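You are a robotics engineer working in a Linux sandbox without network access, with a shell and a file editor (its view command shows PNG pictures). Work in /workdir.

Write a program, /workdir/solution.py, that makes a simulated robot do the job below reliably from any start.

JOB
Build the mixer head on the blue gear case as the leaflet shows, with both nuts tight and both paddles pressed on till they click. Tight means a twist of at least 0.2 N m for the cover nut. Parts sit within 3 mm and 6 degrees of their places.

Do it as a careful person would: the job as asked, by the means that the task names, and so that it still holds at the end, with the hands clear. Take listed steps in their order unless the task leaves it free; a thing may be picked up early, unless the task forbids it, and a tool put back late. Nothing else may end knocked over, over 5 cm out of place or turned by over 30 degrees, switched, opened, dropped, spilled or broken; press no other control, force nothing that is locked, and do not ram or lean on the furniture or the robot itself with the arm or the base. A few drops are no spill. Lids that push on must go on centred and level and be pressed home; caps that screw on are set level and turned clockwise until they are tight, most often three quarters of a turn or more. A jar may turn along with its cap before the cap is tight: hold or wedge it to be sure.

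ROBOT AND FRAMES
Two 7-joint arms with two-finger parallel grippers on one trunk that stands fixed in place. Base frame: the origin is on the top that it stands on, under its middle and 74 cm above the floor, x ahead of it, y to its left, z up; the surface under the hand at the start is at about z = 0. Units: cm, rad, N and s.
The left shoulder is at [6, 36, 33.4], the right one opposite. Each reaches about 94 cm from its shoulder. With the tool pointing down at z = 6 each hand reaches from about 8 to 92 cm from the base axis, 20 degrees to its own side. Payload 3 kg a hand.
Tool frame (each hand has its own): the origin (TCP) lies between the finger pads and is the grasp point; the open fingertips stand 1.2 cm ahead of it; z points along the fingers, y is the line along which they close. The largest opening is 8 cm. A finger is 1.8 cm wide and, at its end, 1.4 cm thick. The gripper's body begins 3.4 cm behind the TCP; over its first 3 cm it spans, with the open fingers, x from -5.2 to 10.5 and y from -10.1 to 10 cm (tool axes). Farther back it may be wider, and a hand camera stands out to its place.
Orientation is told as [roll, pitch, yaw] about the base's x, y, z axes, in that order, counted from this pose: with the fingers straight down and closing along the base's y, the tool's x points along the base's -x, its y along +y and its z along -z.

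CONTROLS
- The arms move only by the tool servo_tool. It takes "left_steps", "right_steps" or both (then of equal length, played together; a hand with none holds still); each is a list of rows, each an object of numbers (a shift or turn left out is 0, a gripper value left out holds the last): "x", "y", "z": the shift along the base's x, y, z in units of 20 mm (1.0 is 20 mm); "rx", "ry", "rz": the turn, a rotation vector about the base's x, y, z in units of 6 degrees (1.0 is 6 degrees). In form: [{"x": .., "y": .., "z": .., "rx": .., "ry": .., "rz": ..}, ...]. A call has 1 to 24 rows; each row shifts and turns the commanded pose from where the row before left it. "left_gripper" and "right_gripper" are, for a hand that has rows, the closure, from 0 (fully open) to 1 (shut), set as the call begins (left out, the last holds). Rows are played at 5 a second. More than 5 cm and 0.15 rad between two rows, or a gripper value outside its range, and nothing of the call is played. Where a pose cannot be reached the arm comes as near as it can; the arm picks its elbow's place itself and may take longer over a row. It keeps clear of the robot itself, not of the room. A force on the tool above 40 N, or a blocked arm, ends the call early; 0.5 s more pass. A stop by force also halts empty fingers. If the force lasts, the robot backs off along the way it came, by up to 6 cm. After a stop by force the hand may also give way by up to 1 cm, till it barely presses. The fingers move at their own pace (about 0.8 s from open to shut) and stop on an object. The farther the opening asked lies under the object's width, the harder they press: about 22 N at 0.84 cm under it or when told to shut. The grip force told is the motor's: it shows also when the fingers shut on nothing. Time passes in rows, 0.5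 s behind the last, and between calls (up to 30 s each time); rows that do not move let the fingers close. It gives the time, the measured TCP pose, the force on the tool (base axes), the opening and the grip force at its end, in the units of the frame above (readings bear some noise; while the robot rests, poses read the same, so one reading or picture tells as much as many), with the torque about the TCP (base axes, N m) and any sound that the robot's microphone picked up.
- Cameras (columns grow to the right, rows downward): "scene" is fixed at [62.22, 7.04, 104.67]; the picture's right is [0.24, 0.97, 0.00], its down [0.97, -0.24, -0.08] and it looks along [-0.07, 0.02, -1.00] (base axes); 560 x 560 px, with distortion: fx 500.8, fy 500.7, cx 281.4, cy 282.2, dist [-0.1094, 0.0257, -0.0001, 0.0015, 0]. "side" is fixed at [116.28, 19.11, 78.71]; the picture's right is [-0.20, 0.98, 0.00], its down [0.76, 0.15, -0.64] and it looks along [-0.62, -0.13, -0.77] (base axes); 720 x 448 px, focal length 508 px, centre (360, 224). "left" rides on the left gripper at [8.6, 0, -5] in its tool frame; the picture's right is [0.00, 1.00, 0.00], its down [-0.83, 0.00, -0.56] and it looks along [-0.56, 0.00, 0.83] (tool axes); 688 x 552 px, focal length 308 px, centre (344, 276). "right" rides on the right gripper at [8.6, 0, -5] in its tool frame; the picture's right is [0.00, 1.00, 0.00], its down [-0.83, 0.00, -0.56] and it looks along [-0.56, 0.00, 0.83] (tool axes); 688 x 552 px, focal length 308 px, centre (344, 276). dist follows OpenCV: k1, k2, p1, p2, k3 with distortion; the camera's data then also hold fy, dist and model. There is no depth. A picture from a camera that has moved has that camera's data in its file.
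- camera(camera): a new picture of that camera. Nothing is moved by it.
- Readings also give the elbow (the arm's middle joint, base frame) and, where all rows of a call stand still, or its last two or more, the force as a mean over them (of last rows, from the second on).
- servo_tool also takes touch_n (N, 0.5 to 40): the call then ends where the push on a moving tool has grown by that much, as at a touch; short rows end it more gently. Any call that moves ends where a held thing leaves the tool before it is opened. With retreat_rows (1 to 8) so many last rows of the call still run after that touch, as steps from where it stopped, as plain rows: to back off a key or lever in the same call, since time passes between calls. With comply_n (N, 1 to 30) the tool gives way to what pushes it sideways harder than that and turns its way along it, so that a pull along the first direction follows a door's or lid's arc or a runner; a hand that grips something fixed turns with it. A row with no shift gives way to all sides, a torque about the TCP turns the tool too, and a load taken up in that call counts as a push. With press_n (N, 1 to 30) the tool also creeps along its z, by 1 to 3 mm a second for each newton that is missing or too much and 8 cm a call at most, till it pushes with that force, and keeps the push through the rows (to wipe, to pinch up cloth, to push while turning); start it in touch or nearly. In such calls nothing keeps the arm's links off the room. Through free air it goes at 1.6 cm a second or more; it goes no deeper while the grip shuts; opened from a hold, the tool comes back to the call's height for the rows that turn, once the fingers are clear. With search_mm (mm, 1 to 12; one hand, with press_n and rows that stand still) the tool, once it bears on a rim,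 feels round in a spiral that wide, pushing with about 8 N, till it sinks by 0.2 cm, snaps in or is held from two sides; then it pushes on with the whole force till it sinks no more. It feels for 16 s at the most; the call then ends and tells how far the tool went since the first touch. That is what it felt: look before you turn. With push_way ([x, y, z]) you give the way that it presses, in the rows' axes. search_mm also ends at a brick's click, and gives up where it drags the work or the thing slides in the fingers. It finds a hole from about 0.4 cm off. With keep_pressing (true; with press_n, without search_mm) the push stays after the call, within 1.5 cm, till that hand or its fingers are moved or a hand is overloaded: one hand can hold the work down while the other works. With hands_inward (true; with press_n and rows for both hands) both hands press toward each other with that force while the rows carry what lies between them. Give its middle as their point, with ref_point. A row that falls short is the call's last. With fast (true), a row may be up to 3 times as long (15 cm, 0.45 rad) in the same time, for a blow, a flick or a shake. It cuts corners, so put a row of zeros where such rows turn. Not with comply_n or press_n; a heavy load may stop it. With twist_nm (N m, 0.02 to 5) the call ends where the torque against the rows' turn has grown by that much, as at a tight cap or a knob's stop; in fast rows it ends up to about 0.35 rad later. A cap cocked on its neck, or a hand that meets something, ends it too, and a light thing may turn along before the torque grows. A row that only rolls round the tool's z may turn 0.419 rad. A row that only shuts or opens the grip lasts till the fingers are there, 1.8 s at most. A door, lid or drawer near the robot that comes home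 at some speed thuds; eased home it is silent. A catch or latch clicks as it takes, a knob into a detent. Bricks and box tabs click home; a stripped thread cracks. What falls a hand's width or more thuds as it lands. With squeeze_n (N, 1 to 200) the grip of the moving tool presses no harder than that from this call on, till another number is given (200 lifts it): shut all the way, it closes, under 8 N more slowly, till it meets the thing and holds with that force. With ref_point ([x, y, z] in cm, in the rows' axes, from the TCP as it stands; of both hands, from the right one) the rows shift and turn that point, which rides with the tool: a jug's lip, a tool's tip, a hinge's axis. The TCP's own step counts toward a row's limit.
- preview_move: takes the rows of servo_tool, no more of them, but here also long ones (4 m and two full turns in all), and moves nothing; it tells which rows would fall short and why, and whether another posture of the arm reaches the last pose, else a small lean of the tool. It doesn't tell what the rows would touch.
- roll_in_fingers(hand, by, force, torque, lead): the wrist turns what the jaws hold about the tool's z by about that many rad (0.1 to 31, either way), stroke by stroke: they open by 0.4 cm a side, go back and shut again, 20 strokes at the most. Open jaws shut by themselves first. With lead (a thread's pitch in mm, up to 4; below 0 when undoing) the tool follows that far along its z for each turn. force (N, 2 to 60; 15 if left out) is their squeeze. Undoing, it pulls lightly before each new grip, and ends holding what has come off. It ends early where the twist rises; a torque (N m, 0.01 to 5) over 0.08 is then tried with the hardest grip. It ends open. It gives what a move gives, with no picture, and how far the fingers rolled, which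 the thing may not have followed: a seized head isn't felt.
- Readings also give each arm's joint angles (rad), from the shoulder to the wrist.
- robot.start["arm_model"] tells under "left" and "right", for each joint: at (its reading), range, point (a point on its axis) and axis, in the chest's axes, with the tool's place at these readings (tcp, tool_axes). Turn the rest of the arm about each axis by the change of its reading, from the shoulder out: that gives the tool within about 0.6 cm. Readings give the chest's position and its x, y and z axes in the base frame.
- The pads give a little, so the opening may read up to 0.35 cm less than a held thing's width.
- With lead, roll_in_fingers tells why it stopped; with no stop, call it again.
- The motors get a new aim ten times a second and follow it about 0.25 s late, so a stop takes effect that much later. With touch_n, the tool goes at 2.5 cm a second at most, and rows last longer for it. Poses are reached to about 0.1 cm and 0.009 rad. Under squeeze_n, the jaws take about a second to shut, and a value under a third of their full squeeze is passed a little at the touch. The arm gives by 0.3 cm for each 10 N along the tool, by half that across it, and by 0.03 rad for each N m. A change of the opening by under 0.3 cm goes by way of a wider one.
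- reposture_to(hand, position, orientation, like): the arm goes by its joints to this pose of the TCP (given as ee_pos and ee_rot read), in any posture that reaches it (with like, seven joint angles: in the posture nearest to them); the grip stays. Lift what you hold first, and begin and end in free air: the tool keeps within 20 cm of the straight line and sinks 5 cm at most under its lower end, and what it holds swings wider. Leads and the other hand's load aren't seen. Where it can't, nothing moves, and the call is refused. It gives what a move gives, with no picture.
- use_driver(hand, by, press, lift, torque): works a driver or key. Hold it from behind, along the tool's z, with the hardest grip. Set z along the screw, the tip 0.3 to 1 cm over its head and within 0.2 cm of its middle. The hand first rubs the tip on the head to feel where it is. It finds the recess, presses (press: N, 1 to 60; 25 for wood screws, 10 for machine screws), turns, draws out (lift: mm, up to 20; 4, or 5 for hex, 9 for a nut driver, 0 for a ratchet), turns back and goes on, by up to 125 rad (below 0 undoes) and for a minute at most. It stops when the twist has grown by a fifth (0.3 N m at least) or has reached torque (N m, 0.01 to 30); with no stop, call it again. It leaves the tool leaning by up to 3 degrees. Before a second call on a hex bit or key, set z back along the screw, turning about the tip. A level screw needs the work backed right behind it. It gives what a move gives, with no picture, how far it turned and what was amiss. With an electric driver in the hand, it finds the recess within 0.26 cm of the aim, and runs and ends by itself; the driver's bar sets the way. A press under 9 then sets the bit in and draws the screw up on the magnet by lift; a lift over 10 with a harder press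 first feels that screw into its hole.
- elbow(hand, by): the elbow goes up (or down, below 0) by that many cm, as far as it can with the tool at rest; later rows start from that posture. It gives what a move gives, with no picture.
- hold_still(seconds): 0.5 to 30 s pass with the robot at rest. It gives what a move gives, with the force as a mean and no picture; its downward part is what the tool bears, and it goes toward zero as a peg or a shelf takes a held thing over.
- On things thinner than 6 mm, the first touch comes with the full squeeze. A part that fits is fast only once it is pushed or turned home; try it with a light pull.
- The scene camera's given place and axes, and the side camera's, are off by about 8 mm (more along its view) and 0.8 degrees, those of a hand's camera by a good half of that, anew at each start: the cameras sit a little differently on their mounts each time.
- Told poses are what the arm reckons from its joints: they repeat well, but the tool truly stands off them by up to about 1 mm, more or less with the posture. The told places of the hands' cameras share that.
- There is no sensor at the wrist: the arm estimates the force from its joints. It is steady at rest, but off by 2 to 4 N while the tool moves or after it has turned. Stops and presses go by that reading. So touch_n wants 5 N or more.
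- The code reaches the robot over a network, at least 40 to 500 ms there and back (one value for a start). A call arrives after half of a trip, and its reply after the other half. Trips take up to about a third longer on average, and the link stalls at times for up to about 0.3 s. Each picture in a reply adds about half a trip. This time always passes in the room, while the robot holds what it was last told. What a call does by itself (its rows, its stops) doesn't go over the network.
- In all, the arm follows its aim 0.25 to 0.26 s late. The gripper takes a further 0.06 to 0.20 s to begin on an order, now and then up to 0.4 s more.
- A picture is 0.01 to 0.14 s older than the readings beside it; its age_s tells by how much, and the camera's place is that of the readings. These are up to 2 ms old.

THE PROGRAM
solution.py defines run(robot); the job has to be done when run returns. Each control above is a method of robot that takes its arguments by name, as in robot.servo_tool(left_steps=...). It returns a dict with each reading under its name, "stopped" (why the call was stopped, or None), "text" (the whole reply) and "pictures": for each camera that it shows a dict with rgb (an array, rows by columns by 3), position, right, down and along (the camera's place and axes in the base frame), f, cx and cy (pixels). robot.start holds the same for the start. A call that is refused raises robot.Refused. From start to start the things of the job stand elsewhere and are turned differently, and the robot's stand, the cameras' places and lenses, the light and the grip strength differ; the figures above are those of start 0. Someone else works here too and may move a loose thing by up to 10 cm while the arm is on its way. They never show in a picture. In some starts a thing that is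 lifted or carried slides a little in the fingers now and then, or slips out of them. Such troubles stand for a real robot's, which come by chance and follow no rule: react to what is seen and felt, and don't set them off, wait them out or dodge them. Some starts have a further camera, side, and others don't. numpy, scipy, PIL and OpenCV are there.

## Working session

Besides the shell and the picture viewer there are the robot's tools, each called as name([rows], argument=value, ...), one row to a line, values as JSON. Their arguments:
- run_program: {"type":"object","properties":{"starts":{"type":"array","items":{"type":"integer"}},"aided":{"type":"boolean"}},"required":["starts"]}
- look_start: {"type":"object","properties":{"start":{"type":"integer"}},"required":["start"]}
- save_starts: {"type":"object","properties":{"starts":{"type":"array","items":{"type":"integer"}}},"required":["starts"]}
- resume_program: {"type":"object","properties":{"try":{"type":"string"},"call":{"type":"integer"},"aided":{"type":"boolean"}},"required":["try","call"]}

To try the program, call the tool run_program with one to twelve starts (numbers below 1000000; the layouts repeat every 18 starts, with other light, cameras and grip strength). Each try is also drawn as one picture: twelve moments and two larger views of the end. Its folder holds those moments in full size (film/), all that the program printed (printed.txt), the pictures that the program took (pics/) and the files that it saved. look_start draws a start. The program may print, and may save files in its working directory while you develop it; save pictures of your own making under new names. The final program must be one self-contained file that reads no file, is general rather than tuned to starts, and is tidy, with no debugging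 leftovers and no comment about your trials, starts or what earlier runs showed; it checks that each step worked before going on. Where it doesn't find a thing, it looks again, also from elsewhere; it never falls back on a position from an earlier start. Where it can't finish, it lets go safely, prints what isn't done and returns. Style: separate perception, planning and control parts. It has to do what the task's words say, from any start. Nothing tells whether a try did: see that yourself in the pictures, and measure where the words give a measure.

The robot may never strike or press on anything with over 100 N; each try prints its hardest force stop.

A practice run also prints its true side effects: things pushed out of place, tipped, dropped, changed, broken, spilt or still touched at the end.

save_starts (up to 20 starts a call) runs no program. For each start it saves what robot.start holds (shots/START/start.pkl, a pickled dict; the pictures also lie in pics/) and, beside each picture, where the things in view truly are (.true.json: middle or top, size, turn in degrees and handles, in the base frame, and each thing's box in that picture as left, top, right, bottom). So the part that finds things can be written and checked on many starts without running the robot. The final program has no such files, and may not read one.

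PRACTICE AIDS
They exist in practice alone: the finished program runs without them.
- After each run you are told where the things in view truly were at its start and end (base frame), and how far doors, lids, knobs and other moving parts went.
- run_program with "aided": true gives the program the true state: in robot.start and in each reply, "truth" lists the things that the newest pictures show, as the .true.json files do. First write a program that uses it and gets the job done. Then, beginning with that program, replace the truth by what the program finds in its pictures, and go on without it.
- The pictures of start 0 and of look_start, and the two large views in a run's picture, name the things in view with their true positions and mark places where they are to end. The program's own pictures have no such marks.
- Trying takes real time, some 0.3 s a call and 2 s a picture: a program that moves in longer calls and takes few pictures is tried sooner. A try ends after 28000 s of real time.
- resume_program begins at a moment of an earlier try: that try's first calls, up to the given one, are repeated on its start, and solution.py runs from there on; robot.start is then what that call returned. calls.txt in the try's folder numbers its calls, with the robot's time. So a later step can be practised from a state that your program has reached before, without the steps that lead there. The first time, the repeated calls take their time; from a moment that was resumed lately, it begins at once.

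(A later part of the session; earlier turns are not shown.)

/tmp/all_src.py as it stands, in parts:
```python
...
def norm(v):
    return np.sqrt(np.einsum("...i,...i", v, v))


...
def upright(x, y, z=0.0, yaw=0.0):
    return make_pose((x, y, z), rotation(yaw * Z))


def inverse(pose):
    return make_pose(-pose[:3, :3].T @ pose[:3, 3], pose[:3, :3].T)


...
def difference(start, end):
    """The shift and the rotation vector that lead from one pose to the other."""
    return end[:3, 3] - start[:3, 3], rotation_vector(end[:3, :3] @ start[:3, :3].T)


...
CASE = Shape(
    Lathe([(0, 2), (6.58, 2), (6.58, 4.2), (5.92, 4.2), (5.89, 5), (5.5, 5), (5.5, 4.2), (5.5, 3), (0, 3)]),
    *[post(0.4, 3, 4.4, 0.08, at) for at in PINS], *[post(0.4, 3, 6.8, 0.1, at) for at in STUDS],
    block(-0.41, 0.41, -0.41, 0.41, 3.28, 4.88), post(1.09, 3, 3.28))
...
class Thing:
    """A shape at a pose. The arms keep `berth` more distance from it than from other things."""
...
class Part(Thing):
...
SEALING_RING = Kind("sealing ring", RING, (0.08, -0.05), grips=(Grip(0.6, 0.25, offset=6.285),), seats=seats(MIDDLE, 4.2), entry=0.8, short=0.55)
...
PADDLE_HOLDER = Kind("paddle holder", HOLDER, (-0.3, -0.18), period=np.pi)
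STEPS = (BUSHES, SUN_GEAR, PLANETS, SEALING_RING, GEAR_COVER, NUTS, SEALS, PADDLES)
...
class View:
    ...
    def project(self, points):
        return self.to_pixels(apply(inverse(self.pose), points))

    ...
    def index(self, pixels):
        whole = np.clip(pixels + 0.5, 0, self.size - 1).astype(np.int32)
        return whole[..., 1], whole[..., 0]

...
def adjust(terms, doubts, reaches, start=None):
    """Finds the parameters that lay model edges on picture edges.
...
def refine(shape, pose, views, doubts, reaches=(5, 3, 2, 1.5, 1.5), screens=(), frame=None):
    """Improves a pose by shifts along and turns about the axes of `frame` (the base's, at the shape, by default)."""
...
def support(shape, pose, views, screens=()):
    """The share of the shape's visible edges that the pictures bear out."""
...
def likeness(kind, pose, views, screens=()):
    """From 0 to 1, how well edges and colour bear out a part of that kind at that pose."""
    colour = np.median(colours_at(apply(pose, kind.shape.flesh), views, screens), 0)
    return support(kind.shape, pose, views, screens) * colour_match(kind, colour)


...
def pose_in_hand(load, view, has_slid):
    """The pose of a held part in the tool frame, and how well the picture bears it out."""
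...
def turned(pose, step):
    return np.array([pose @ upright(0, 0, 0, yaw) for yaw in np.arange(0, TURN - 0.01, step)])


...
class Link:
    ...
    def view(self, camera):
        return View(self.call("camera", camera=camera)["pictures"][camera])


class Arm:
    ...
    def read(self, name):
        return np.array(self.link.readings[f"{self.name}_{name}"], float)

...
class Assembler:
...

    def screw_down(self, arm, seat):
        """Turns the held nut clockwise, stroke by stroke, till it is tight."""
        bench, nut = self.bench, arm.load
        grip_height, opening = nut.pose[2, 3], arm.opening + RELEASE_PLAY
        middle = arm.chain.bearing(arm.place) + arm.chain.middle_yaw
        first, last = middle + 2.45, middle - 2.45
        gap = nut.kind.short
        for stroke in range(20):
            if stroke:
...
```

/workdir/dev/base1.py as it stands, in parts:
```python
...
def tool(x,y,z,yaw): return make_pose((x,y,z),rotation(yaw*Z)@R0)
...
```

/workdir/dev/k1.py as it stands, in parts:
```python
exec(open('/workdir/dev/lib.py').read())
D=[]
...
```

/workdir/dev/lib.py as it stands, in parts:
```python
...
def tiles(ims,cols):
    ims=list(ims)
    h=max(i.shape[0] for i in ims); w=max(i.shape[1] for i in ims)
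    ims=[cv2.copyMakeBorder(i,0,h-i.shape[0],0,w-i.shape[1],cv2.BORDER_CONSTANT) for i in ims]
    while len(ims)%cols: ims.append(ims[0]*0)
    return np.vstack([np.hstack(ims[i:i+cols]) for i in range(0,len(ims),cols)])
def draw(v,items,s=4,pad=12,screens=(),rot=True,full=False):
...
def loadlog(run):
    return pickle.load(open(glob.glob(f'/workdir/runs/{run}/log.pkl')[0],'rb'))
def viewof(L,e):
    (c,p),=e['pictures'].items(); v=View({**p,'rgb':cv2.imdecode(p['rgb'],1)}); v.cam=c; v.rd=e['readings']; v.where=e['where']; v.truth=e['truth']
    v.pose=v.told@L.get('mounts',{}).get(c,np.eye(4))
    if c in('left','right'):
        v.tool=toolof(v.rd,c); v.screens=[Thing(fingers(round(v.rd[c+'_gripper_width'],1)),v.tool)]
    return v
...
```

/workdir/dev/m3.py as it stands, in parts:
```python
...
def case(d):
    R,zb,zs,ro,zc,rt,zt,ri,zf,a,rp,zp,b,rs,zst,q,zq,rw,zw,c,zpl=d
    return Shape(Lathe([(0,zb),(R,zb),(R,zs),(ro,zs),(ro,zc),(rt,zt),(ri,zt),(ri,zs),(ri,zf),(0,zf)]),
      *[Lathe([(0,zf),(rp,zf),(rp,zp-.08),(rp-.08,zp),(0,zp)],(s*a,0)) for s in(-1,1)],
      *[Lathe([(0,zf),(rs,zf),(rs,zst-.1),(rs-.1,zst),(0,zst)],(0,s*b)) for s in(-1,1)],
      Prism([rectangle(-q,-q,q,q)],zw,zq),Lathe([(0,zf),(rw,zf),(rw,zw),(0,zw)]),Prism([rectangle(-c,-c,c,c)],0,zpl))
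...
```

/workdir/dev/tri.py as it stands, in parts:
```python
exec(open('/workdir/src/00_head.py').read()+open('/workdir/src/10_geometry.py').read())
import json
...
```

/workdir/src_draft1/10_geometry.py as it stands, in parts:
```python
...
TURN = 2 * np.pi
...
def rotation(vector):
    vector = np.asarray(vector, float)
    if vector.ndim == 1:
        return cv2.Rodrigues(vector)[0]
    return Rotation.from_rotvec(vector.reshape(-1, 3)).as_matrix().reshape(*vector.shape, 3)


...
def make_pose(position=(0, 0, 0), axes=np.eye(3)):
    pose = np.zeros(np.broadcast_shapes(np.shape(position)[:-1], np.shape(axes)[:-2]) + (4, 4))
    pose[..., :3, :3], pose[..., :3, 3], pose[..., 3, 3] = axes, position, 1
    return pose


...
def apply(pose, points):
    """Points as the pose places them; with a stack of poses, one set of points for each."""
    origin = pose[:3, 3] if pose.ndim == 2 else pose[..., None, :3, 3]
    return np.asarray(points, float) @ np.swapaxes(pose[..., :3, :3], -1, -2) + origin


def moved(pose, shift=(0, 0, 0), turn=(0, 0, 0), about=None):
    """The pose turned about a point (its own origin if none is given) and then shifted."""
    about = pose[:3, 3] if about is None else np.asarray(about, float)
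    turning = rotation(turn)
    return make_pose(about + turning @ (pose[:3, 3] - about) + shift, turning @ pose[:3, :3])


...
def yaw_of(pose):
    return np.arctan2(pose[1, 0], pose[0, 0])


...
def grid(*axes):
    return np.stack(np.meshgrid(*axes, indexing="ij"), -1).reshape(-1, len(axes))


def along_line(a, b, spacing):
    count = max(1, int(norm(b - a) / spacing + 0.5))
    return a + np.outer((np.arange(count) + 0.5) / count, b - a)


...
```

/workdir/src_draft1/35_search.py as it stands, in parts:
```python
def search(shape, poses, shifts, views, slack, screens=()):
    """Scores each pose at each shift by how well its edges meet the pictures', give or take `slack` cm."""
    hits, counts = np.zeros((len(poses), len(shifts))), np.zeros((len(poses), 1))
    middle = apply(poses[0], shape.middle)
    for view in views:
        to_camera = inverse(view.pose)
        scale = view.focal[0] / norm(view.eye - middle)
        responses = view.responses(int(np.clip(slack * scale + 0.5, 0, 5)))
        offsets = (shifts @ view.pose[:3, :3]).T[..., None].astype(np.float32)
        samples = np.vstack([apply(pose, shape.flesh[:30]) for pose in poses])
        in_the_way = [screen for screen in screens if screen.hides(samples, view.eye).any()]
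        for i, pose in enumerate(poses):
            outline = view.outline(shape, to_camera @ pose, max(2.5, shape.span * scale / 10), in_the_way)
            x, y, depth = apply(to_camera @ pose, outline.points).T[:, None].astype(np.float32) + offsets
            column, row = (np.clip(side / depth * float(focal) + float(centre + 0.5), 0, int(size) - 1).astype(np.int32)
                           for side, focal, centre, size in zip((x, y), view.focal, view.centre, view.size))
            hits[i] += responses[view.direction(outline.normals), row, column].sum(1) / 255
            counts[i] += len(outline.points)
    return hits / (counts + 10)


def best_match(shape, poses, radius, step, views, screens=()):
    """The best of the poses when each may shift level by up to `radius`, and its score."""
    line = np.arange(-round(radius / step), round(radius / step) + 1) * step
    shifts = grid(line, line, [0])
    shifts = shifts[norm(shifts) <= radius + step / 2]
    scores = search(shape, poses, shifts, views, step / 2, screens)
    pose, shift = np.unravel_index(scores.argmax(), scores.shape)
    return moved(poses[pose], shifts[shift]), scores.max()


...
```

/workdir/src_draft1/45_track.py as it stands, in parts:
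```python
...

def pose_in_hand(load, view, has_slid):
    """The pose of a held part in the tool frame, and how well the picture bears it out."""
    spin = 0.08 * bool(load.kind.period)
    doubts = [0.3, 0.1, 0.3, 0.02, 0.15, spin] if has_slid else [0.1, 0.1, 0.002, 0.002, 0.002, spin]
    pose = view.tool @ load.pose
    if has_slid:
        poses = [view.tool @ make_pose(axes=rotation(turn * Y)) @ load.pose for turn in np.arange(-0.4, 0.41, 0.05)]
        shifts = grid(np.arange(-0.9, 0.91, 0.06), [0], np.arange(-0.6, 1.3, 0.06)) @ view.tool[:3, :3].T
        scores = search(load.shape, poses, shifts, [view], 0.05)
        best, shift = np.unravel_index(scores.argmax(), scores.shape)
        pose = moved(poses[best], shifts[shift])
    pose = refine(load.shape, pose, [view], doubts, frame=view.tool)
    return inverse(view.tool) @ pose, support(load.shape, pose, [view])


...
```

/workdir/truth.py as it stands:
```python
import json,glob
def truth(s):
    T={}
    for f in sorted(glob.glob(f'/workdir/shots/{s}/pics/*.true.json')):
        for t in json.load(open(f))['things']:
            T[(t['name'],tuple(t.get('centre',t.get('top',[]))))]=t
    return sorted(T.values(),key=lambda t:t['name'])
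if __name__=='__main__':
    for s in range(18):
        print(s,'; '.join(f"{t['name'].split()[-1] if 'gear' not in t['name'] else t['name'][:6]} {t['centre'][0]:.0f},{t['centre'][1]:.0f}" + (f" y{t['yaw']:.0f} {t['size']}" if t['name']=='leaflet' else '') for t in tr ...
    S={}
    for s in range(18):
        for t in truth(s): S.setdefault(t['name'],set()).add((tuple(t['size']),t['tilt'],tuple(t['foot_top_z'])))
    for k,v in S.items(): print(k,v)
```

```bash
cd /workdir && cat >> dev/lib.py <<'E'
KN={k.name:k for k in (*STEPS,PADDLE_HOLDER)}
def partof(name,pose,fitted=False): return Part(KN[name].shape,pose,kind=KN[name],fitted=fitted)
def true_pose(t):
    k=KN[t['name']]; return upright(*t['centre'][:2],(sum(t['foot_top_z'])+t['centre'][2])/3-k.shape.height/2,np.radians(t['yaw']))
def nearest_truth(e,part):
    c=[t for t in e['truth'] or [] if t['name']==part.kind.name]
    return min(c,key=lambda t:norm(np.array(t['centre'])-part.middle)) if c else None
E
cat > dev/h1.py <<'E'
exec(open('/workdir/dev/lib.py').read())
ims=[]
for r in sys.argv[1:]:
    L=loadlog(r); print(r)
    for i,e in enumerate(L['log']):
        if not e['pictures']: continue
        h=list(e['pictures'])[0]; ld=e['state']['loads'].get(h)
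        if not ld or 'screw_down' in e['where']: continue
        v=viewof(L,e); load=partof(*ld)
        st,ss=pose_in_hand(load,v,False)
        spin=.08*bool(load.kind.period)
        p=refine(load.shape,v.tool@st,[v],[.2,.1,.2,.02,.1,spin],frame=v.tool); sp=support(load.shape,p,[v]); p=inverse(v.tool)@p
        t=nearest_truth(e,replace(load,pose=v.tool@st)); tz=(inverse(v.tool)@true_pose(t))[:3,3] if t else np.zeros(3)
        if 'take' in e['where']: first=p,st,ss,sp,tz; ims.append(draw(v,[(load.shape,v.tool@st)],220)); continue
        print(i+1,load.kind.name[:8].ljust(8),'%.2f %.2f'%first[2:4],np.r_[difference(first[1],first[0])][[0,2,4]],'%.2f %.2f'%(ss,sp),np.r_[difference(first[1],p)][[0,2,4]],'diff',np.r_[difference(first[0],p)][[0,2,4]],'true',(tz-first[4])[[0,2]],t and t['tilt'])
        ims.append(draw(v,[(load.shape,v.tool@st)],220))
cv2.imwrite('/tmp/o.png',tiles(ims[:28],7 if 0 else 8))
E
OMP_NUM_THREADS=1 python3 dev/h1.py 010_start7 010_start0 010_start9 010_start11
```

```text
010_start7
111 bronze b 0.71 0.73 [-0.02  0.03  0.01] 0.44 0.78 [-0.05 -0.    0.02] diff [-0.03 -0.03  0.01] true [ 0.02 -0.02] 1
132 bronze b 0.74 0.75 [ 0.04 -0.03  0.  ] 0.73 0.76 [ 0.06 -0.04  0.01] diff [ 0.02 -0.01  0.01] true [-0.2  -0.06] 1
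150 sun gear 0.46 0.56 [-0.12  0.07 -0.01] 0.44 0.54 [-0.1   0.09 -0.  ] diff [0.02 0.02 0.  ] true [0.02 0.04] 0
172 planet g 0.52 0.57 [ 0.09 -0.08  0.01] 0.50 0.60 [ 0.12 -0.11  0.01] diff [ 0.03 -0.03  0.  ] true [-0.04  0.04] 0
197 planet g 0.56 0.62 [ 0.04 -0.04  0.  ] 0.60 0.62 [ 0.07 -0.02  0.  ] diff [ 0.03  0.01 -0.  ] true [-0.15  0.05] 0
216 sealing  0.62 0.66 [ 0.07 -0.07  0.  ] 0.23 0.25 [ 0.09 -0.09  0.  ] diff [ 0.02 -0.02 -0.  ] true [0.02 0.96] 5
234 gear cov 0.44 0.71 [ 0.05 -0.07 -0.  ] 0.30 0.66 [ 0.1  -0.12  0.  ] diff [ 0.04 -0.06  0.  ] true [-0.06 -0.03] 0
260 cover nu 0.41 0.51 [-0.13  0.04 -0.03] 0.40 0.48 [-0.11  0.06 -0.03] diff [ 0.02  0.03 -0.  ] true [0.13 0.04] 0
321 cover nu 0.09 0.11 [-0.04 -0.01 -0.02] 0.44 0.50 [-0.13  0.05 -0.02] diff [-0.09  0.05  0.  ] true [ 0.01 -0.02] 0
391 shaft se 0.66 0.68 [ 0.05 -0.05  0.  ] 0.61 0.68 [-0.08  0.03 -0.03] diff [-0.14  0.08 -0.03] true [-0.14 -0.05] 0
409 shaft se 0.68 0.68 [-0.01  0.01 -0.  ] 0.59 0.61 [-0.16  0.07 -0.02] diff [-0.15  0.06 -0.02] true [ 0.01 -0.03] 0
429 mixing p 0.63 0.69 [-0.03 -0.01 -0.02] 0.61 0.66 [-0.    0.03 -0.02] diff [ 0.03  0.04 -0.  ] true [-0.14  0.01] 0
449 mixing p 0.60 0.67 [ 0.04 -0.09 -0.02] 0.65 0.63 [ 0.05 -0.06  0.01] diff [0.01 0.04 0.03] true [ 0.03 -0.04] 0
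010_start0
102 bronze b 0.70 0.75 [-0.04  0.04  0.01] 0.77 0.80 [0.   0.03 0.02] diff [ 0.04 -0.01  0.01] true [0.07 0.01] 0
120 bronze b 0.74 0.76 [-0.02  0.03  0.01] 0.75 0.79 [-0.01  0.03  0.02] diff [ 0.01 -0.    0.01] true [-0.06  0.03] 1
138 sun gear 0.61 0.66 [-0.06  0.03 -0.  ] 0.62 0.63 [-0.    0.01  0.  ] diff [ 0.06 -0.03  0.  ] true [-0.04  0.  ] 0
165 planet g 0.33 0.56 [ 0.03 -0.02 -0.01] 0.71 0.72 [-0.07 -0.01 -0.01] diff [-0.1   0.01  0.  ] true [-0.02  0.04] 0
183 planet g 0.68 0.69 [ 0.02 -0.02 -0.  ] 0.72 0.73 [-0.02 -0.   -0.  ] diff [-0.04  0.02 -0.  ] true [-0.01  0.04] 0
199 sealing  0.68 0.76 [-0.1   0.04 -0.  ] 0.71 0.72 [-0.08  0.05 -0.  ] diff [ 0.01  0.01 -0.  ] true [0.06 0.07] 0
221 sealing  0.61 0.73 [-0.08  0.03 -0.  ] 0.65 0.67 [-0.13  0.06 -0.  ] diff [-0.05  0.03 -0.  ] true [-0.03  0.05] 0
239 gear cov 0.71 0.72 [-0.  0. -0.] 0.61 0.72 [0.06 0.04 0.  ] diff [0.06 0.04 0.  ] true [ 0.09 -0.01] 0
258 cover nu 0.39 0.41 [-0.02 -0.01 -0.01] 0.47 0.52 [-0.15  0.06 -0.02] diff [-0.12  0.07 -0.01] true [-0.03 -0.03] 0
349 cover nu 0.39 0.46 [ 0.01 -0.02 -0.01] 0.45 0.50 [-0.23  0.07 -0.03] diff [-0.24  0.1  -0.02] true [ 0.04 -0.01] 0
414 shaft se 0.66 0.67 [ 0.02 -0.02 -0.01] 0.76 0.76 [-0.02  0.01 -0.02] diff [-0.03  0.04 -0.01] true [-0.   -0.02] 0
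432 shaft se 0.67 0.68 [-0.01  0.   -0.  ] 0.67 0.69 [-0.16  0.05 -0.02] diff [-0.15  0.05 -0.02] true [-0.01  0.05] 0
452 mixing p 0.67 0.71 [ 0.01 -0.04 -0.01] 0.72 0.77 [ 0.03 -0.04 -0.02] diff [ 0.02  0.   -0.01] true [ 0.06 -0.02] 0
475 mixing p 0.68 0.76 [-0.01 -0.05 -0.02] 0.68 0.73 [-0.04 -0.04 -0.01] diff [-0.03  0.01  0.  ] true [ 0.03 -0.02] 0
010_start9
100 bronze b 0.60 0.74 [-0.07  0.06  0.01] 0.71 0.75 [0.02 0.02 0.01] diff [ 0.08 -0.04  0.01] true [ 0.07 -0.01] 0
122 bronze b 0.67 0.71 [-0.03  0.04  0.01] 0.41 0.41 [-0.08  0.03 -0.01] diff [-0.05 -0.   -0.02] true [-0.04  0.06] 0
147 sun gear 0.53 0.58 [-0.11  0.04 -0.  ] 0.48 0.54 [-0.14  0.04 -0.  ] diff [-0.04 -0.   -0.  ] true [ 0.05 -0.  ] 0
173 planet g 0.57 0.61 [ 0.05 -0.04  0.  ] 0.60 0.68 [-0.01 -0.06  0.  ] diff [-0.06 -0.02  0.  ] true [-0.04 -0.01] 0
192 planet g 0.25 0.26 [ 0.01 -0.    0.  ] 0.60 0.64 [ 0.08 -0.03 -0.  ] diff [ 0.06 -0.03 -0.  ] true [-0.04  0.  ] 0
211 sealing  0.69 0.69 [ 0.01 -0.01  0.  ] 0.61 0.63 [ 0.06 -0.01  0.  ] diff [0.05 0.   0.  ] true [-0.02  0.  ] 0
229 gear cov 0.58 0.73 [-0.04  0.05  0.  ] 0.67 0.69 [-0.03  0.01  0.  ] diff [ 0.   -0.04  0.  ] true [-0.05 -0.04] 0
249 cover nu 0.44 0.45 [ 0.03 -0.02 -0.  ] 0.45 0.46 [-0.03  0.02 -0.  ] diff [-0.06  0.04  0.  ] true [0.01 0.06] 0
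317 cover nu 0.38 0.38 [-0.02  0.01 -0.01] 0.41 0.55 [-0.26  0.08 -0.02] diff [-0.24  0.08 -0.02] true [-0.06 -0.  ] 0
388 shaft se 0.57 0.57 [-0.01  0.01 -0.  ] 0.76 0.79 [-0.13  0.01 -0.01] diff [-0.12  0.   -0.01] true [-0.05 -0.03] 0
409 shaft se 0.66 0.65 [ 0.01 -0.01 -0.  ] 0.73 0.74 [ 0.03 -0.02 -0.01] diff [ 0.01 -0.01 -0.  ] true [ 0.04 -0.02] 0
428 mixing p 0.48 0.65 [ 0.02 -0.04 -0.01] 0.57 0.69 [-0.14 -0.01 -0.02] diff [-0.16  0.02 -0.01] true [-0.07 -0.03] 1
445 mixing p 0.58 0.65 [-0.01 -0.01 -0.02] 0.59 0.71 [ 0.1  -0.03 -0.01] diff [ 0.11 -0.02  0.  ] true [ 0.02 -0.01] 1
010_start11
100 bronze b 0.69 0.73 [-0.04  0.05  0.02] 0.78 0.81 [0.   0.   0.03] diff [ 0.04 -0.04  0.01] true [0.01 0.02] 0
125 bronze b 0.57 0.59 [-0.05  0.01 -0.03] 0.61 0.63 [ 0.02  0.04 -0.02] diff [0.07 0.03 0.01] true [-0.03  0.09] 0
142 bronze b 0.66 0.69 [-0.02  0.03  0.01] 0.67 0.72 [0.1  0.04 0.02] diff [0.13 0.   0.01] true [0.03 0.05] 0
164 sun gear 0.58 0.59 [-0.02 -0.   -0.  ] 0.57 0.60 [-0.14  0.03 -0.  ] diff [-0.13  0.03  0.  ] true [-0.06  0.  ] 0
191 planet g 0.35 0.61 [ 0.05 -0.03  0.  ] 0.58 0.63 [ 0.03 -0.05  0.  ] diff [-0.03 -0.02 -0.  ] true [-0.08  0.01] 0
210 planet g 0.55 0.58 [ 0.07 -0.08 -0.  ] 0.54 0.58 [ 0.07 -0.1  -0.01] diff [-0.   -0.02 -0.  ] true [-0.03 -0.01] 0
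227 planet g 0.52 0.61 [ 0.07 -0.08  0.  ] 0.59 0.65 [ 0.11 -0.05  0.  ] diff [ 0.04  0.03 -0.  ] true [0.04 0.04] 0
245 sealing  0.60 0.73 [-0.03 -0.01  0.  ] 0.53 0.56 [-0.09 -0.01  0.  ] diff [-0.06  0.01 -0.  ] true [0.12 0.01] 0
263 gear cov 0.63 0.65 [-0.01  0.02 -0.  ] 0.65 0.65 [-0.08  0.01 -0.  ] diff [-0.06 -0.01 -0.  ] true [0.04 0.01] 0
286 cover nu 0.41 0.57 [-0.14  0.06 -0.04] 0.41 0.43 [-0.07  0.02 -0.01] diff [ 0.07 -0.04  0.02] true [0.03 0.02] 0
350 cover nu 0.53 0.53 [-0.   -0.02 -0.01] 0.36 0.50 [ 0.06  0.01 -0.01] diff [0.06 0.02 0.  ] true [ 0.   -0.01] 0
367 cover nu 0.46 0.47 [ 0.02 -0.02 -0.01] 0.44 0.52 [-0.23  0.06 -0.02] diff [-0.26  0.09 -0.02] true [-0.    0.02] 0
439 shaft se 0.68 0.66 [-0.   -0.01 -0.01] 0.66 0.71 [-0.08  0.06 -0.03] diff [-0.08  0.07 -0.01] true [ 0.04 -0.03] 0
457 shaft se 0.65 0.65 [ 0.01 -0.    0.  ] 0.60 0.64 [-0.13  0.07 -0.03] diff [-0.15  0.08 -0.03] true [-0.03 -0.02] 0
477 mixing p 0.58 0.63 [-0.02 -0.   -0.01] 0.62 0.69 [-0.01 -0.01 -0.01] diff [ 0.01 -0.01 -0.  ] true [ 0.05 -0.05] 1
500 mixing p 0.57 0.62 [-0.01 -0.05 -0.02] 0.53 0.65 [ 0.12 -0.06 -0.01] diff [ 0.13 -0.01  0.01] true [-0.06 -0.02] 1
```

View /tmp/o.png

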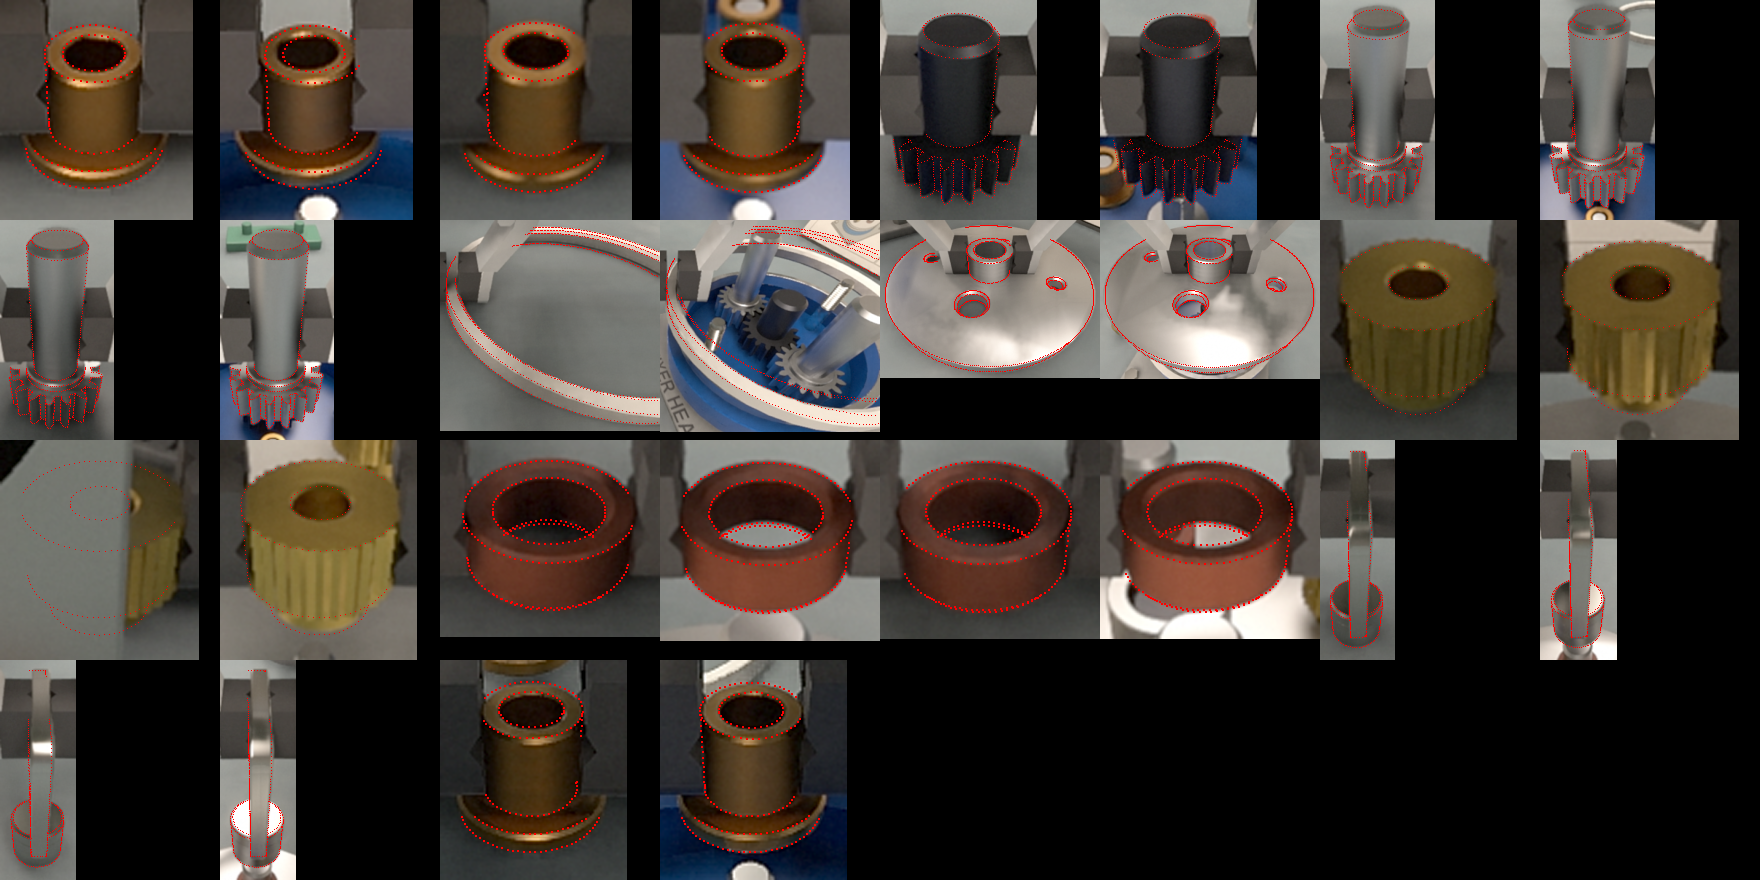

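```bash
cd /workdir && python3 - <<'E'
import re
def sub(f,a,b):
    s=open(f).read(); assert s.count(a)==1,(f,a,s.count(a)); open(f,'w').write(s.replace(a,b))
f='src/35_search.py'
sub(f,'''    """Scores each pose at each shift by how well its edges meet the pictures', give or take `slack` cm."""''','''    """Of all poses at all shifts, the one whose edges meet the pictures' best, give or take `slack`, and its score."""''')
sub(f,'''    return hits / (counts + 10)
''','''    scores = hits / (counts + 10)
    pose, shift = np.unravel_index(scores.argmax(), scores.shape)
    return moved(poses[pose], shifts[shift]), scores.max()
''')
sub(f,'''    line = np.arange(-round(radius / step), round(radius / step) + 1) * step
    shifts = grid(line, line, [0])
    shifts = shifts[norm(shifts) <= radius + step / 2]
    scores = search(shape, poses, shifts, views, step / 2, screens)
    pose, shift = np.unravel_index(scores.argmax(), scores.shape)
    return moved(poses[pose], shifts[shift]), scores.max()
''','''    shifts = grid(either_way(radius, step), either_way(radius, step), [0])
    return search(shape, poses, shifts[norm(shifts) <= radius + step / 2], views, step / 2, screens)
''')
sub('src/10_geometry.py','''def along_line(''','''def either_way(limit, step):
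    return np.arange(-round(limit / step), round(limit / step) + 1) * step


def along_line(''')
s=open('src/45_track.py').read()
s=s[:s.index('def pose_in_hand')]+'''def pose_in_hand(load, view, screens):
    """The pose in the tool frame of a part that is still held as it was gripped, and its support in the picture."""
    spin = 0.06 * bool(load.kind.period)
    poses = [view.tool @ load.pose @ upright(0, 0, 0, turn) for turn in either_way(spin, 0.03)]
    shifts = grid(either_way(0.12, 0.04), either_way(0.21, 0.03), [0]) @ view.tool[:3, :3].T
    pose, _ = search(load.shape, poses, shifts, [view], 0, screens)
    pose = refine(load.shape, pose, [view], [0.1, 0.1, 0, 0.01, 0, spin], (3, 2, 1.5, 1.5), screens, view.tool)
    return inverse(view.tool) @ pose, support(load.shape, pose, [view], screens)


def pose_after_slide(load, view):
    """The pose in the tool frame of a part that may have slid and turned between the fingers, and its support."""
    droops = either_way(0.16 * (load.kind is SEALING_RING), 0.02)
    poses = [view.tool @ make_pose(axes=rotation(turn)) @ load.pose for turn in grid(droops, either_way(0.36, 0.04), [0])]
    shifts = grid(either_way(0.9, 0.06), either_way(0.1, 0.1), either_way(0.9, 0.06) + 0.3) @ view.tool[:3, :3].T
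    pose, _ = search(load.shape, poses, shifts, [view], 0.05)
    pose = refine(load.shape, pose, [view], [0.3, 0.1, 0.3, 0.03, 0.1, 0.08 * bool(load.kind.period)], frame=view.tool)
    return inverse(view.tool) @ pose, support(load.shape, pose, [view])


def displacement(things, view, screens):
    """How far the things, taken as one, seem shifted in the picture. The arm's reckoning is off by that much."""
    def placer(thing):
        return lambda shift: inverse(view.pose) @ moved(thing.pose, shift)

    terms = [(view, thing.shape, placer(thing), [other for other in (*things, *screens) if other is not thing])
             for thing in things]
    return adjust(terms, [0.08, 0.08, 0.04], (4, 3, 2, 1.5, 1.5))


def on_seat(kind, seat, views, screens):
    """The pose of a part that has been put on its seat, however far down it got, and its likeness there."""
    tilts = either_way(0.06 * (kind.shape.span > 6), 0.02)
    turns = grid(tilts, tilts, either_way(0.2 * (bool(kind.period) and len(tilts) == 1), 0.05))
    shifts = grid([0], [0], np.arange(-0.06, kind.entry + 0.2, 0.06))
    pose, _ = search(kind.shape, [moved(seat, turn=turn) for turn in turns], shifts, views, 0.04, screens)
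    doubts = [0.03, 0.03, 0.2, 0.01, 0.01, 0.1 * bool(kind.period)]
    pose = refine(kind.shape, pose, views, doubts, (3, 2, 1.5, 1.5), screens)
    return pose, likeness(kind, pose, views, screens)
'''
open('src/45_track.py','w').write(s)
E
cat > dev/h1.py <<'E'
exec(open('/workdir/dev/lib.py').read())
ims=[]
for r in sys.argv[1:]:
    L=loadlog(r); print(r)
    for i,e in enumerate(L['log']):
        if not e['pictures']: continue
        h=list(e['pictures'])[0]; ld=e['state']['loads'].get(h)
        if not ld or 'screw_down' in e['where']: continue
        v=viewof(L,e); P=[partof(*p) for p in e['state']['parts']]
        if 'take' in e['where']: load=partof(*ld)
        st,ss=pose_in_hand(load,v,P)
        t=nearest_truth(e,replace(load,pose=v.tool@st)); tz=(inverse(v.tool)@true_pose(t))[:3,3] if t else np.zeros(3)
        if 'take' in e['where']: first=difference(load.pose,st)[0],ss,tz; load.pose=st; continue
        t0=time.time(); p,sp=pose_after_slide(load,v)
        px=norm(v.project(apply(v.tool@p,load.shape.skin))-v.project(apply(v.tool@st,load.shape.skin))).mean()
        print(i+1,load.kind.name[:8].ljust(8),first[0][:2],'%.2f'%first[1],difference(load.pose,st)[0][:2],'%.2f %.2f px %.1f'%(ss,sp,px),np.r_[difference(st,p)][[0,2,3,4]],'true',(tz-first[2])[[0,2]],t and t['tilt'],'%.0fs'%(time.time()-t0))
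        if px>3: ims.append(draw(v,[(load.shape,v.tool@p)],300))
cv2.imwrite('/tmp/o.png',tiles(ims[:18],6))
E
cat > dev/h2.py <<'E'
exec(open('/workdir/dev/lib.py').read())
ims=[]
for r in sys.argv[1:]:
    L=loadlog(r); print(r)
    for i,e in enumerate(L['log']):
        if not e['pictures'] or 'fit' not in e['where'] or 'line_up' in e['where'] or 'screw_down' in e['where']: continue
        v=viewof(L,e); P=[partof(*p) for p in e['state']['parts']]; part=P.pop(); case=Thing(CASE,e['state']['case']); k=part.kind
        seat=min([s for pl in k.seats for s in turned(case.pose@pl,k.period or TURN)],key=lambda s:norm((s-part.pose).ravel()))
        for p in P:
            if p.fitted: p.pose=upright(*min([case.pose@pl for pl in p.kind.seats],key=lambda s:norm(s[:3,3]-p.pose[:3,3]))[:3,3],yaw_of(p.pose))
        t0=time.time(); A=[case]+[p for p in P if p.fitted]
        d=displacement(A,v,[p for p in P if not p.fitted]+[replace(part,pose=seat)]); v.pose=moved(v.pose,-d)
        pose,sc=on_seat(k,seat,[v],[case]+P); t=nearest_truth(e,part)
        print(i+1,k.name[:8].ljust(8),d,np.r_[difference(seat,pose)],'%.2f'%sc,'true gap',t and round(t['foot_top_z'][0]-seat[2,3],2),'%.0fs'%(time.time()-t0))
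        if sc<.45 or abs(pose[2,3]-seat[2,3])>.12: ims.append(draw(v,[(k.shape,pose)],300,screens=[case]+P))
cv2.imwrite('/tmp/o2.png',tiles(ims[:18],6))
E
export OMP_NUM_THREADS=1; python3 dev/h1.py 010_start7 010_start9 010_start11 > /tmp/1.txt & python3 dev/h2.py 010_start7 010_start9 010_start11 010_start0; wait; cat /tmp/1.txt
```

```text
010_start7
117 bronze b [-0.04 -0.01  0.03] [ 0.    0.01  0.04 -0.    0.   -0.  ] 0.78 true gap 0.0 0s
138 bronze b [-0.1   0.17  0.03] [-0.   -0.01 -0.07  0.   -0.    0.  ] 0.79 true gap 0.0 0s
159 sun gear [-0.12  0.12  0.02] [ 0.    0.    0.02  0.   -0.   -0.  ] 0.34 true gap 0.0 0s
184 planet g [-0.07  0.15  0.08] [ 0.   -0.02  0.11  0.    0.   -0.01] 0.52 true gap 0.0 0s
203 planet g [-0.05  0.16  0.04] [ 0.    0.01  0.04  0.   -0.   -0.01] 0.50 true gap 0.0 0s
222 sealing  [-0.04  0.05 -0.02] [-0.01  0.02 -0.04 -0.05 -0.   -0.  ] 0.56 true gap 0.0 0s
247 gear cov [-0.04  0.11  0.05] [-0.    0.08  0.05 -0.   -0.   -0.01] 0.74 true gap 0.0 1s
309 cover nu [0.06 0.1  0.04] [ 0.    0.    0.08 -0.   -0.   -0.  ] 0.59 true gap -0.04 0s
379 cover nu [0.02 0.11 0.04] [-0.02  0.03  0.04 -0.   -0.    0.  ] 0.58 true gap -0.04 0s
397 shaft se [-0.03  0.09 -0.01] [-0.    0.01 -0.09 -0.   -0.   -0.  ] 0.74 true gap -0.04 0s
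417 shaft se [-0.03  0.09 -0.03] [ 0.    0.01 -0.06 -0.    0.   -0.  ] 0.47 true gap -0.04 0s
436 mixing p [-0.04  0.1  -0.01] [ 0.   -0.01 -0.06  0.01  0.    0.01] 0.73 true gap 0.0 0s
456 mixing p [-0.01  0.11 -0.01] [-0.    0.02  0.11 -0.    0.    0.  ] 0.71 true gap 0.0 0s
010_start9
110 bronze b [0.03 0.02 0.01] [-0.    0.    0.01 -0.   -0.   -0.  ] 0.77 true gap 0.0 0s
134 bronze b [-0.03  0.02 -0.  ] [-0.    0.   -0.04 -0.   -0.    0.  ] 0.72 true gap 0.0 0s
160 sun gear [-0.   -0.05  0.02] [ 0.01 -0.01 -0.02  0.   -0.   -0.  ] 0.54 true gap 0.0 0s
179 planet g [ 0.03  0.   -0.01] [ 0.    0.02 -0.   -0.    0.    0.01] 0.22 true gap 0.0 0s
198 planet g [ 0.   -0.01  0.03] [ 0.02 -0.03  0.06  0.    0.    0.  ] 0.22 true gap 0.0 0s
217 sealing  [ 0.04  0.01 -0.01] [-0.02 -0.01  0.01 -0.   -0.   -0.  ] 0.75 true gap 0.0 0s
236 gear cov [ 0.01 -0.    0.  ] [ 0.01 -0.01 -0.05 -0.   -0.   -0.  ] 0.76 true gap 0.0 1s
302 cover nu [ 0.01 -0.05  0.  ] [-0.    0.01 -0.02 -0.   -0.    0.  ] 0.62 true gap -0.04 0s
376 cover nu [ 0.1   0.03 -0.03] [-0.   -0.    0.03  0.   -0.    0.  ] 0.58 true gap -0.04 0s
394 shaft se [ 0.07  0.04 -0.01] [-0.01 -0.02 -0.1   0.   -0.   -0.  ] 0.77 true gap -0.04 0s
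415 shaft se [ 0.04 -0.04 -0.01] [ 0.    0.03 -0.11 -0.    0.   -0.  ] 0.76 true gap -0.04 0s
452 mixing p [-0.02 -0.02  0.  ] [-0.   -0.01 -0.01  0.   -0.   -0.03] 0.71 true gap 0.0 0s
010_start11
106 bronze b [-0.04 -0.03  0.02] [ 0.    0.   -0.01 -0.    0.   -0.  ] 0.81 true gap 0.0 0s
148 bronze b [ 0.07 -0.11  0.01] [-0.    0.    0.03 -0.    0.    0.  ] 0.76 true gap 0.0 0s
179 sun gear [-0.02 -0.04  0.04] [ 0.   -0.01 -0.05  0.   -0.   -0.  ] 0.59 true gap 0.0 0s
197 planet g [-0.   -0.01 -0.01] [ 0.   -0.02  0.07  0.    0.    0.  ] 0.59 true gap 0.0 0s
233 planet g [ 0.01 -0.03  0.02] [ 0.   -0.    0.09  0.   -0.   -0.01] 0.59 true gap 0.0 0s
251 sealing  [ 0.03 -0.03  0.02] [-0.01 -0.01  0.   -0.   -0.    0.  ] 0.78 true gap 0.0 0s
270 gear cov [ 0.02 -0.01  0.02] [ 0.02 -0.01 -0.04  0.    0.   -0.  ] 0.74 true gap 0.0 1s
337 cover nu [ 0.07 -0.03 -0.03] [ 0.01 -0.   -0.09  0.    0.    0.  ] 0.58 true gap -0.04 0s
427 cover nu [ 0.14 -0.1  -0.02] [-0.    0.01 -0.01 -0.   -0.    0.  ] 0.63 true gap -0.04 0s
445 shaft se [ 0.06 -0.09 -0.01] [-0.    0.02 -0.05 -0.   -0.   -0.  ] 0.57 true gap -0.04 0s
465 shaft se [ 0.05 -0.09  0.02] [ 0.    0.02 -0.11 -0.    0.    0.  ] 0.67 true gap -0.04 0s
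484 mixing p [ 0.07 -0.07 -0.02] [-0.   -0.01 -0.02  0.   -0.   -0.02] 0.64 true gap 0.0 0s
507 mixing p [ 0.01 -0.05  0.02] [ 0.   -0.02  0.07  0.   -0.    0.  ] 0.71 true gap 0.0 0s
010_start0
108 bronze b [-0.02 -0.05 -0.02] [ 0.    0.01 -0.01 -0.    0.   -0.  ] 0.79 true gap 0.0 0s
126 bronze b [ 0.03 -0.03  0.01] [ 0.   -0.01 -0.02  0.    0.    0.  ] 0.72 true gap 0.0 0s
153 sun gear [-0.03 -0.03  0.01] [ 0.01  0.   -0.04  0.   -0.    0.04] 0.56 true gap 0.0 0s
171 planet g [-0.02 -0.05 -0.01] [ 0.01  0.01  0.07 -0.   -0.   -0.  ] 0.32 true gap 0.0 0s
189 planet g [ 0.   -0.04  0.02] [ 0.01 -0.01  0.06  0.   -0.    0.  ] 0.64 true gap 0.0 0s
227 sealing  [ 0.05 -0.05  0.01] [ 0.    0.04 -0.01  0.    0.    0.  ] 0.78 true gap 0.0 0s
246 gear cov [ 0.06 -0.05 -0.  ] [-0.02  0.04 -0.06  0.   -0.    0.  ] 0.79 true gap 0.0 1s
337 cover nu [ 0.06 -0.09 -0.02] [-0.    0.01 -0.06 -0.   -0.    0.  ] 0.51 true gap -0.04 0s
402 cover nu [ 0.06 -0.07 -0.04] [-0.01 -0.01 -0.06  0.   -0.   -0.  ] 0.58 true gap -0.04 0s
420 shaft se [ 0.04 -0.08 -0.04] [ 0.    0.04 -0.1  -0.   -0.    0.  ] 0.79 true gap -0.04 0s
440 shaft se [ 0.04 -0.03 -0.  ] [-0.01 -0.04 -0.1   0.   -0.    0.  ] 0.83 true gap -0.04 0s
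459 mixing p [ 0.03 -0.07 -0.03] [-0.    0.01  0.03 -0.   -0.   -0.  ] 0.74 true gap 0.0 0s
482 mixing p [ 0.03 -0.03 -0.01] [-0.   -0.    0.04 -0.   -0.   -0.03] 0.69 true gap 0.0 0s
010_start7
111 bronze b [-0.01 -0.1 ] 0.72 [-0.08  0.16] 0.77 0.78 px 0.4 [-0.01  0.03  0.    0.02] true [ 0.02 -0.02] 1 0s
132 bronze b [-0.07 -0.1 ] 0.73 [0.   0.13] 0.73 0.76 px 0.5 [ 0.09 -0.05 -0.01  0.02] true [-0.2  -0.06] 1 0s
150 sun gear [0.04 0.09] 0.48 [ 0.04 -0.02] 0.43 0.55 px 1.4 [-0.2   0.11 -0.   -0.01] true [0.02 0.04] 0 0s
172 planet g [ 0.01 -0.09] 0.52 [-0.01 -0.01] 0.50 0.61 px 1.2 [ 0.13 -0.13 -0.    0.  ] true [-0.04  0.04] 0 0s
197 planet g [0.01 0.01] 0.57 [0.02 0.07] 0.61 0.62 px 0.5 [ 0.05 -0.02  0.    0.  ] true [-0.15  0.05] 0 0s
216 sealing  [-0.02 -0.04] 0.59 [ 0.13 -0.11] 0.21 0.53 px 31.9 [-0.07  0.77 -0.08 -0.02] true [0.02 0.96] 5 2s
234 gear cov [ 0.01 -0.12] 0.48 [-0.02  0.12] 0.35 0.66 px 2.7 [ 0.09 -0.13  0.01  0.  ] true [-0.06 -0.03] 0 0s
260 cover nu [-0.08 -0.05] 0.41 [0.04 0.01] 0.41 0.49 px 1.4 [ 0.2  -0.11 -0.   -0.  ] true [0.13 0.04] 0 0s
321 cover nu [-0.02 -0.19] 0.29 [-0.   0.1] 0.45 0.51 px 0.8 [-0.14  0.07 -0.   -0.02] true [ 0.01 -0.02] 0 0s
391 shaft se [-0.03 -0.02] 0.66 [-0.01  0.04] 0.61 0.68 px 0.6 [-0.07  0.03  0.   -0.03] true [-0.14 -0.05] 0 0s
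409 shaft se [-0.01  0.06] 0.68 [-0.06  0.  ] 0.58 0.61 px 0.6 [-0.13  0.09 -0.   -0.02] true [ 0.01 -0.03] 0 0s
429 mixing p [-0.08  0.02] 0.66 [0.05 0.09] 0.65 0.66 px 1.5 [-0.05  0.03 -0.   -0.03] true [-0.14  0.01] 0 0s
449 mixing p [-0.01 -0.04] 0.60 [-0.02  0.02] 0.62 0.63 px 0.5 [ 0.05 -0.07 -0.   -0.01] true [ 0.03 -0.04] 0 0s
010_start9
100 bronze b [-0.02  0.16] 0.70 [ 0.03 -0.03] 0.72 0.75 px 0.5 [-0.01  0.03 -0.    0.02] true [ 0.07 -0.01] 0 0s
122 bronze b [-0.06  0.1 ] 0.67 [0.21 0.05] 0.65 0.70 px 1.1 [-0.16  0.14  0.    0.01] true [-0.04  0.06] 0 0s
147 sun gear [ 0.02 -0.07] 0.53 [-0.06 -0.04] 0.49 0.54 px 0.7 [-0.11  0.05 -0.   -0.  ] true [ 0.05 -0.  ] 0 0s
173 planet g [0.   0.11] 0.57 [-0.08  0.04] 0.60 0.68 px 0.7 [ 0.07 -0.06 -0.    0.  ] true [-0.04 -0.01] 0 0s
192 planet g [-0.   -0.19] 0.58 [0.03 0.04] 0.60 0.64 px 0.4 [ 0.04 -0.03 -0.   -0.  ] true [-0.04  0.  ] 0 0s
211 sealing  [0.09 0.16] 0.69 [ 0.03 -0.06] 0.62 0.63 px 1.3 [ 0.04 -0.03 -0.    0.  ] true [-0.02  0.  ] 0 2s
229 gear cov [0.01 0.15] 0.59 [-0.04 -0.  ] 0.66 0.69 px 0.5 [0.01 0.01 0.   0.01] true [-0.05 -0.04] 0 0s
249 cover nu [ 0.01 -0.14] 0.43 [-0.01 -0.04] 0.45 0.53 px 1.6 [-0.26  0.12 -0.   -0.02] true [0.01 0.06] 0 0s
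317 cover nu [0.03 0.05] 0.37 [-0.12 -0.09] 0.43 0.56 px 1.4 [-0.23  0.11  0.   -0.03] true [-0.06 -0.  ] 0 0s
388 shaft se [ 0.   -0.06] 0.57 [-0.1   0.13] 0.76 0.79 px 0.4 [-0.05  0.02 -0.   -0.02] true [-0.05 -0.03] 0 0s
409 shaft se [ 0.03 -0.09] 0.66 [ 0.01 -0.08] 0.74 0.73 px 0.3 [ 0.02 -0.02  0.   -0.01] true [ 0.04 -0.02] 0 0s
428 mixing p [-0.01 -0.04] 0.62 [-0.13 -0.01] 0.62 0.63 px 0.2 [-0.   -0.01  0.   -0.  ] true [-0.07 -0.03] 1 0s
445 mixing p [-0.04 -0.02] 0.63 [ 0.1  -0.06] 0.71 0.72 px 0.9 [-0.   -0.04 -0.   -0.02] true [ 0.02 -0.01] 1 0s
010_start11
100 bronze b [-0.02  0.09] 0.69 [-0.02 -0.02] 0.78 0.80 px 0.5 [ 0.03  0.   -0.    0.03] true [0.01 0.02] 0 0s
125 bronze b [-0.03  0.09] 0.57 [0.09 0.04] 0.61 0.65 px 0.9 [-0.11  0.12 -0.01  0.02] true [-0.03  0.09] 0 0s
142 bronze b [-0.01 -0.07] 0.66 [0.12 0.08] 0.68 0.72 px 0.4 [-0.02  0.04 -0.    0.02] true [0.03 0.05] 0 0s
164 sun gear [-0.04  0.09] 0.58 [-0.07  0.07] 0.57 0.59 px 0.8 [-0.1   0.04  0.   -0.01] true [-0.06  0.  ] 0 0s
191 planet g [-0.02 -0.16] 0.59 [-0.04  0.02] 0.58 0.63 px 0.5 [ 0.05 -0.06 -0.   -0.  ] true [-0.08  0.01] 0 0s
210 planet g [-0.03  0.05] 0.55 [-0.02  0.04] 0.53 0.58 px 0.9 [ 0.11 -0.11  0.01 -0.01] true [-0.03 -0.01] 0 0s
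227 planet g [-0.03  0.06] 0.52 [0.06 0.01] 0.59 0.65 px 0.5 [ 0.05 -0.05 -0.   -0.  ] true [0.04 0.04] 0 0s
245 sealing  [-0.09 -0.19] 0.72 [-0.08  0.13] 0.55 0.56 px 1.0 [ 0.03 -0.03 -0.    0.  ] true [0.12 0.01] 0 2s
263 gear cov [-0.02 -0.19] 0.62 [-0.07  0.08] 0.65 0.65 px 0.2 [-0.    0.01  0.   -0.  ] true [0.04 0.01] 0 0s
286 cover nu [-0.02  0.11] 0.43 [-0.04  0.01] 0.42 0.46 px 1.0 [-0.2   0.1  -0.   -0.03] true [0.03 0.02] 0 0s
350 cover nu [-0.02 -0.05] 0.53 [0.11 0.16] 0.51 0.51 px 0.6 [-0.02  0.   -0.   -0.01] true [ 0.   -0.01] 0 0s
367 cover nu [-0.03  0.07] 0.46 [-0.07  0.05] 0.46 0.53 px 1.3 [-0.23  0.12  0.   -0.02] true [-0.    0.02] 0 0s
439 shaft se [0.   0.09] 0.67 [ 0.01 -0.08] 0.66 0.72 px 0.5 [-0.1   0.07  0.   -0.03] true [ 0.04 -0.03] 0 0s
457 shaft se [-0.01 -0.1 ] 0.65 [-0.04  0.02] 0.60 0.65 px 0.7 [-0.15  0.11 -0.   -0.03] true [-0.03 -0.02] 0 0s
477 mixing p [-0.02  0.06] 0.62 [ 0.03 -0.04] 0.67 0.68 px 0.4 [-0.06  0.04  0.   -0.01] true [ 0.05 -0.05] 1 0s
500 mixing p [-0.03  0.12] 0.57 [ 0.09 -0.13] 0.60 0.64 px 1.1 [ 0.04 -0.07  0.01 -0.02] true [-0.06 -0.02] 1 0s
```

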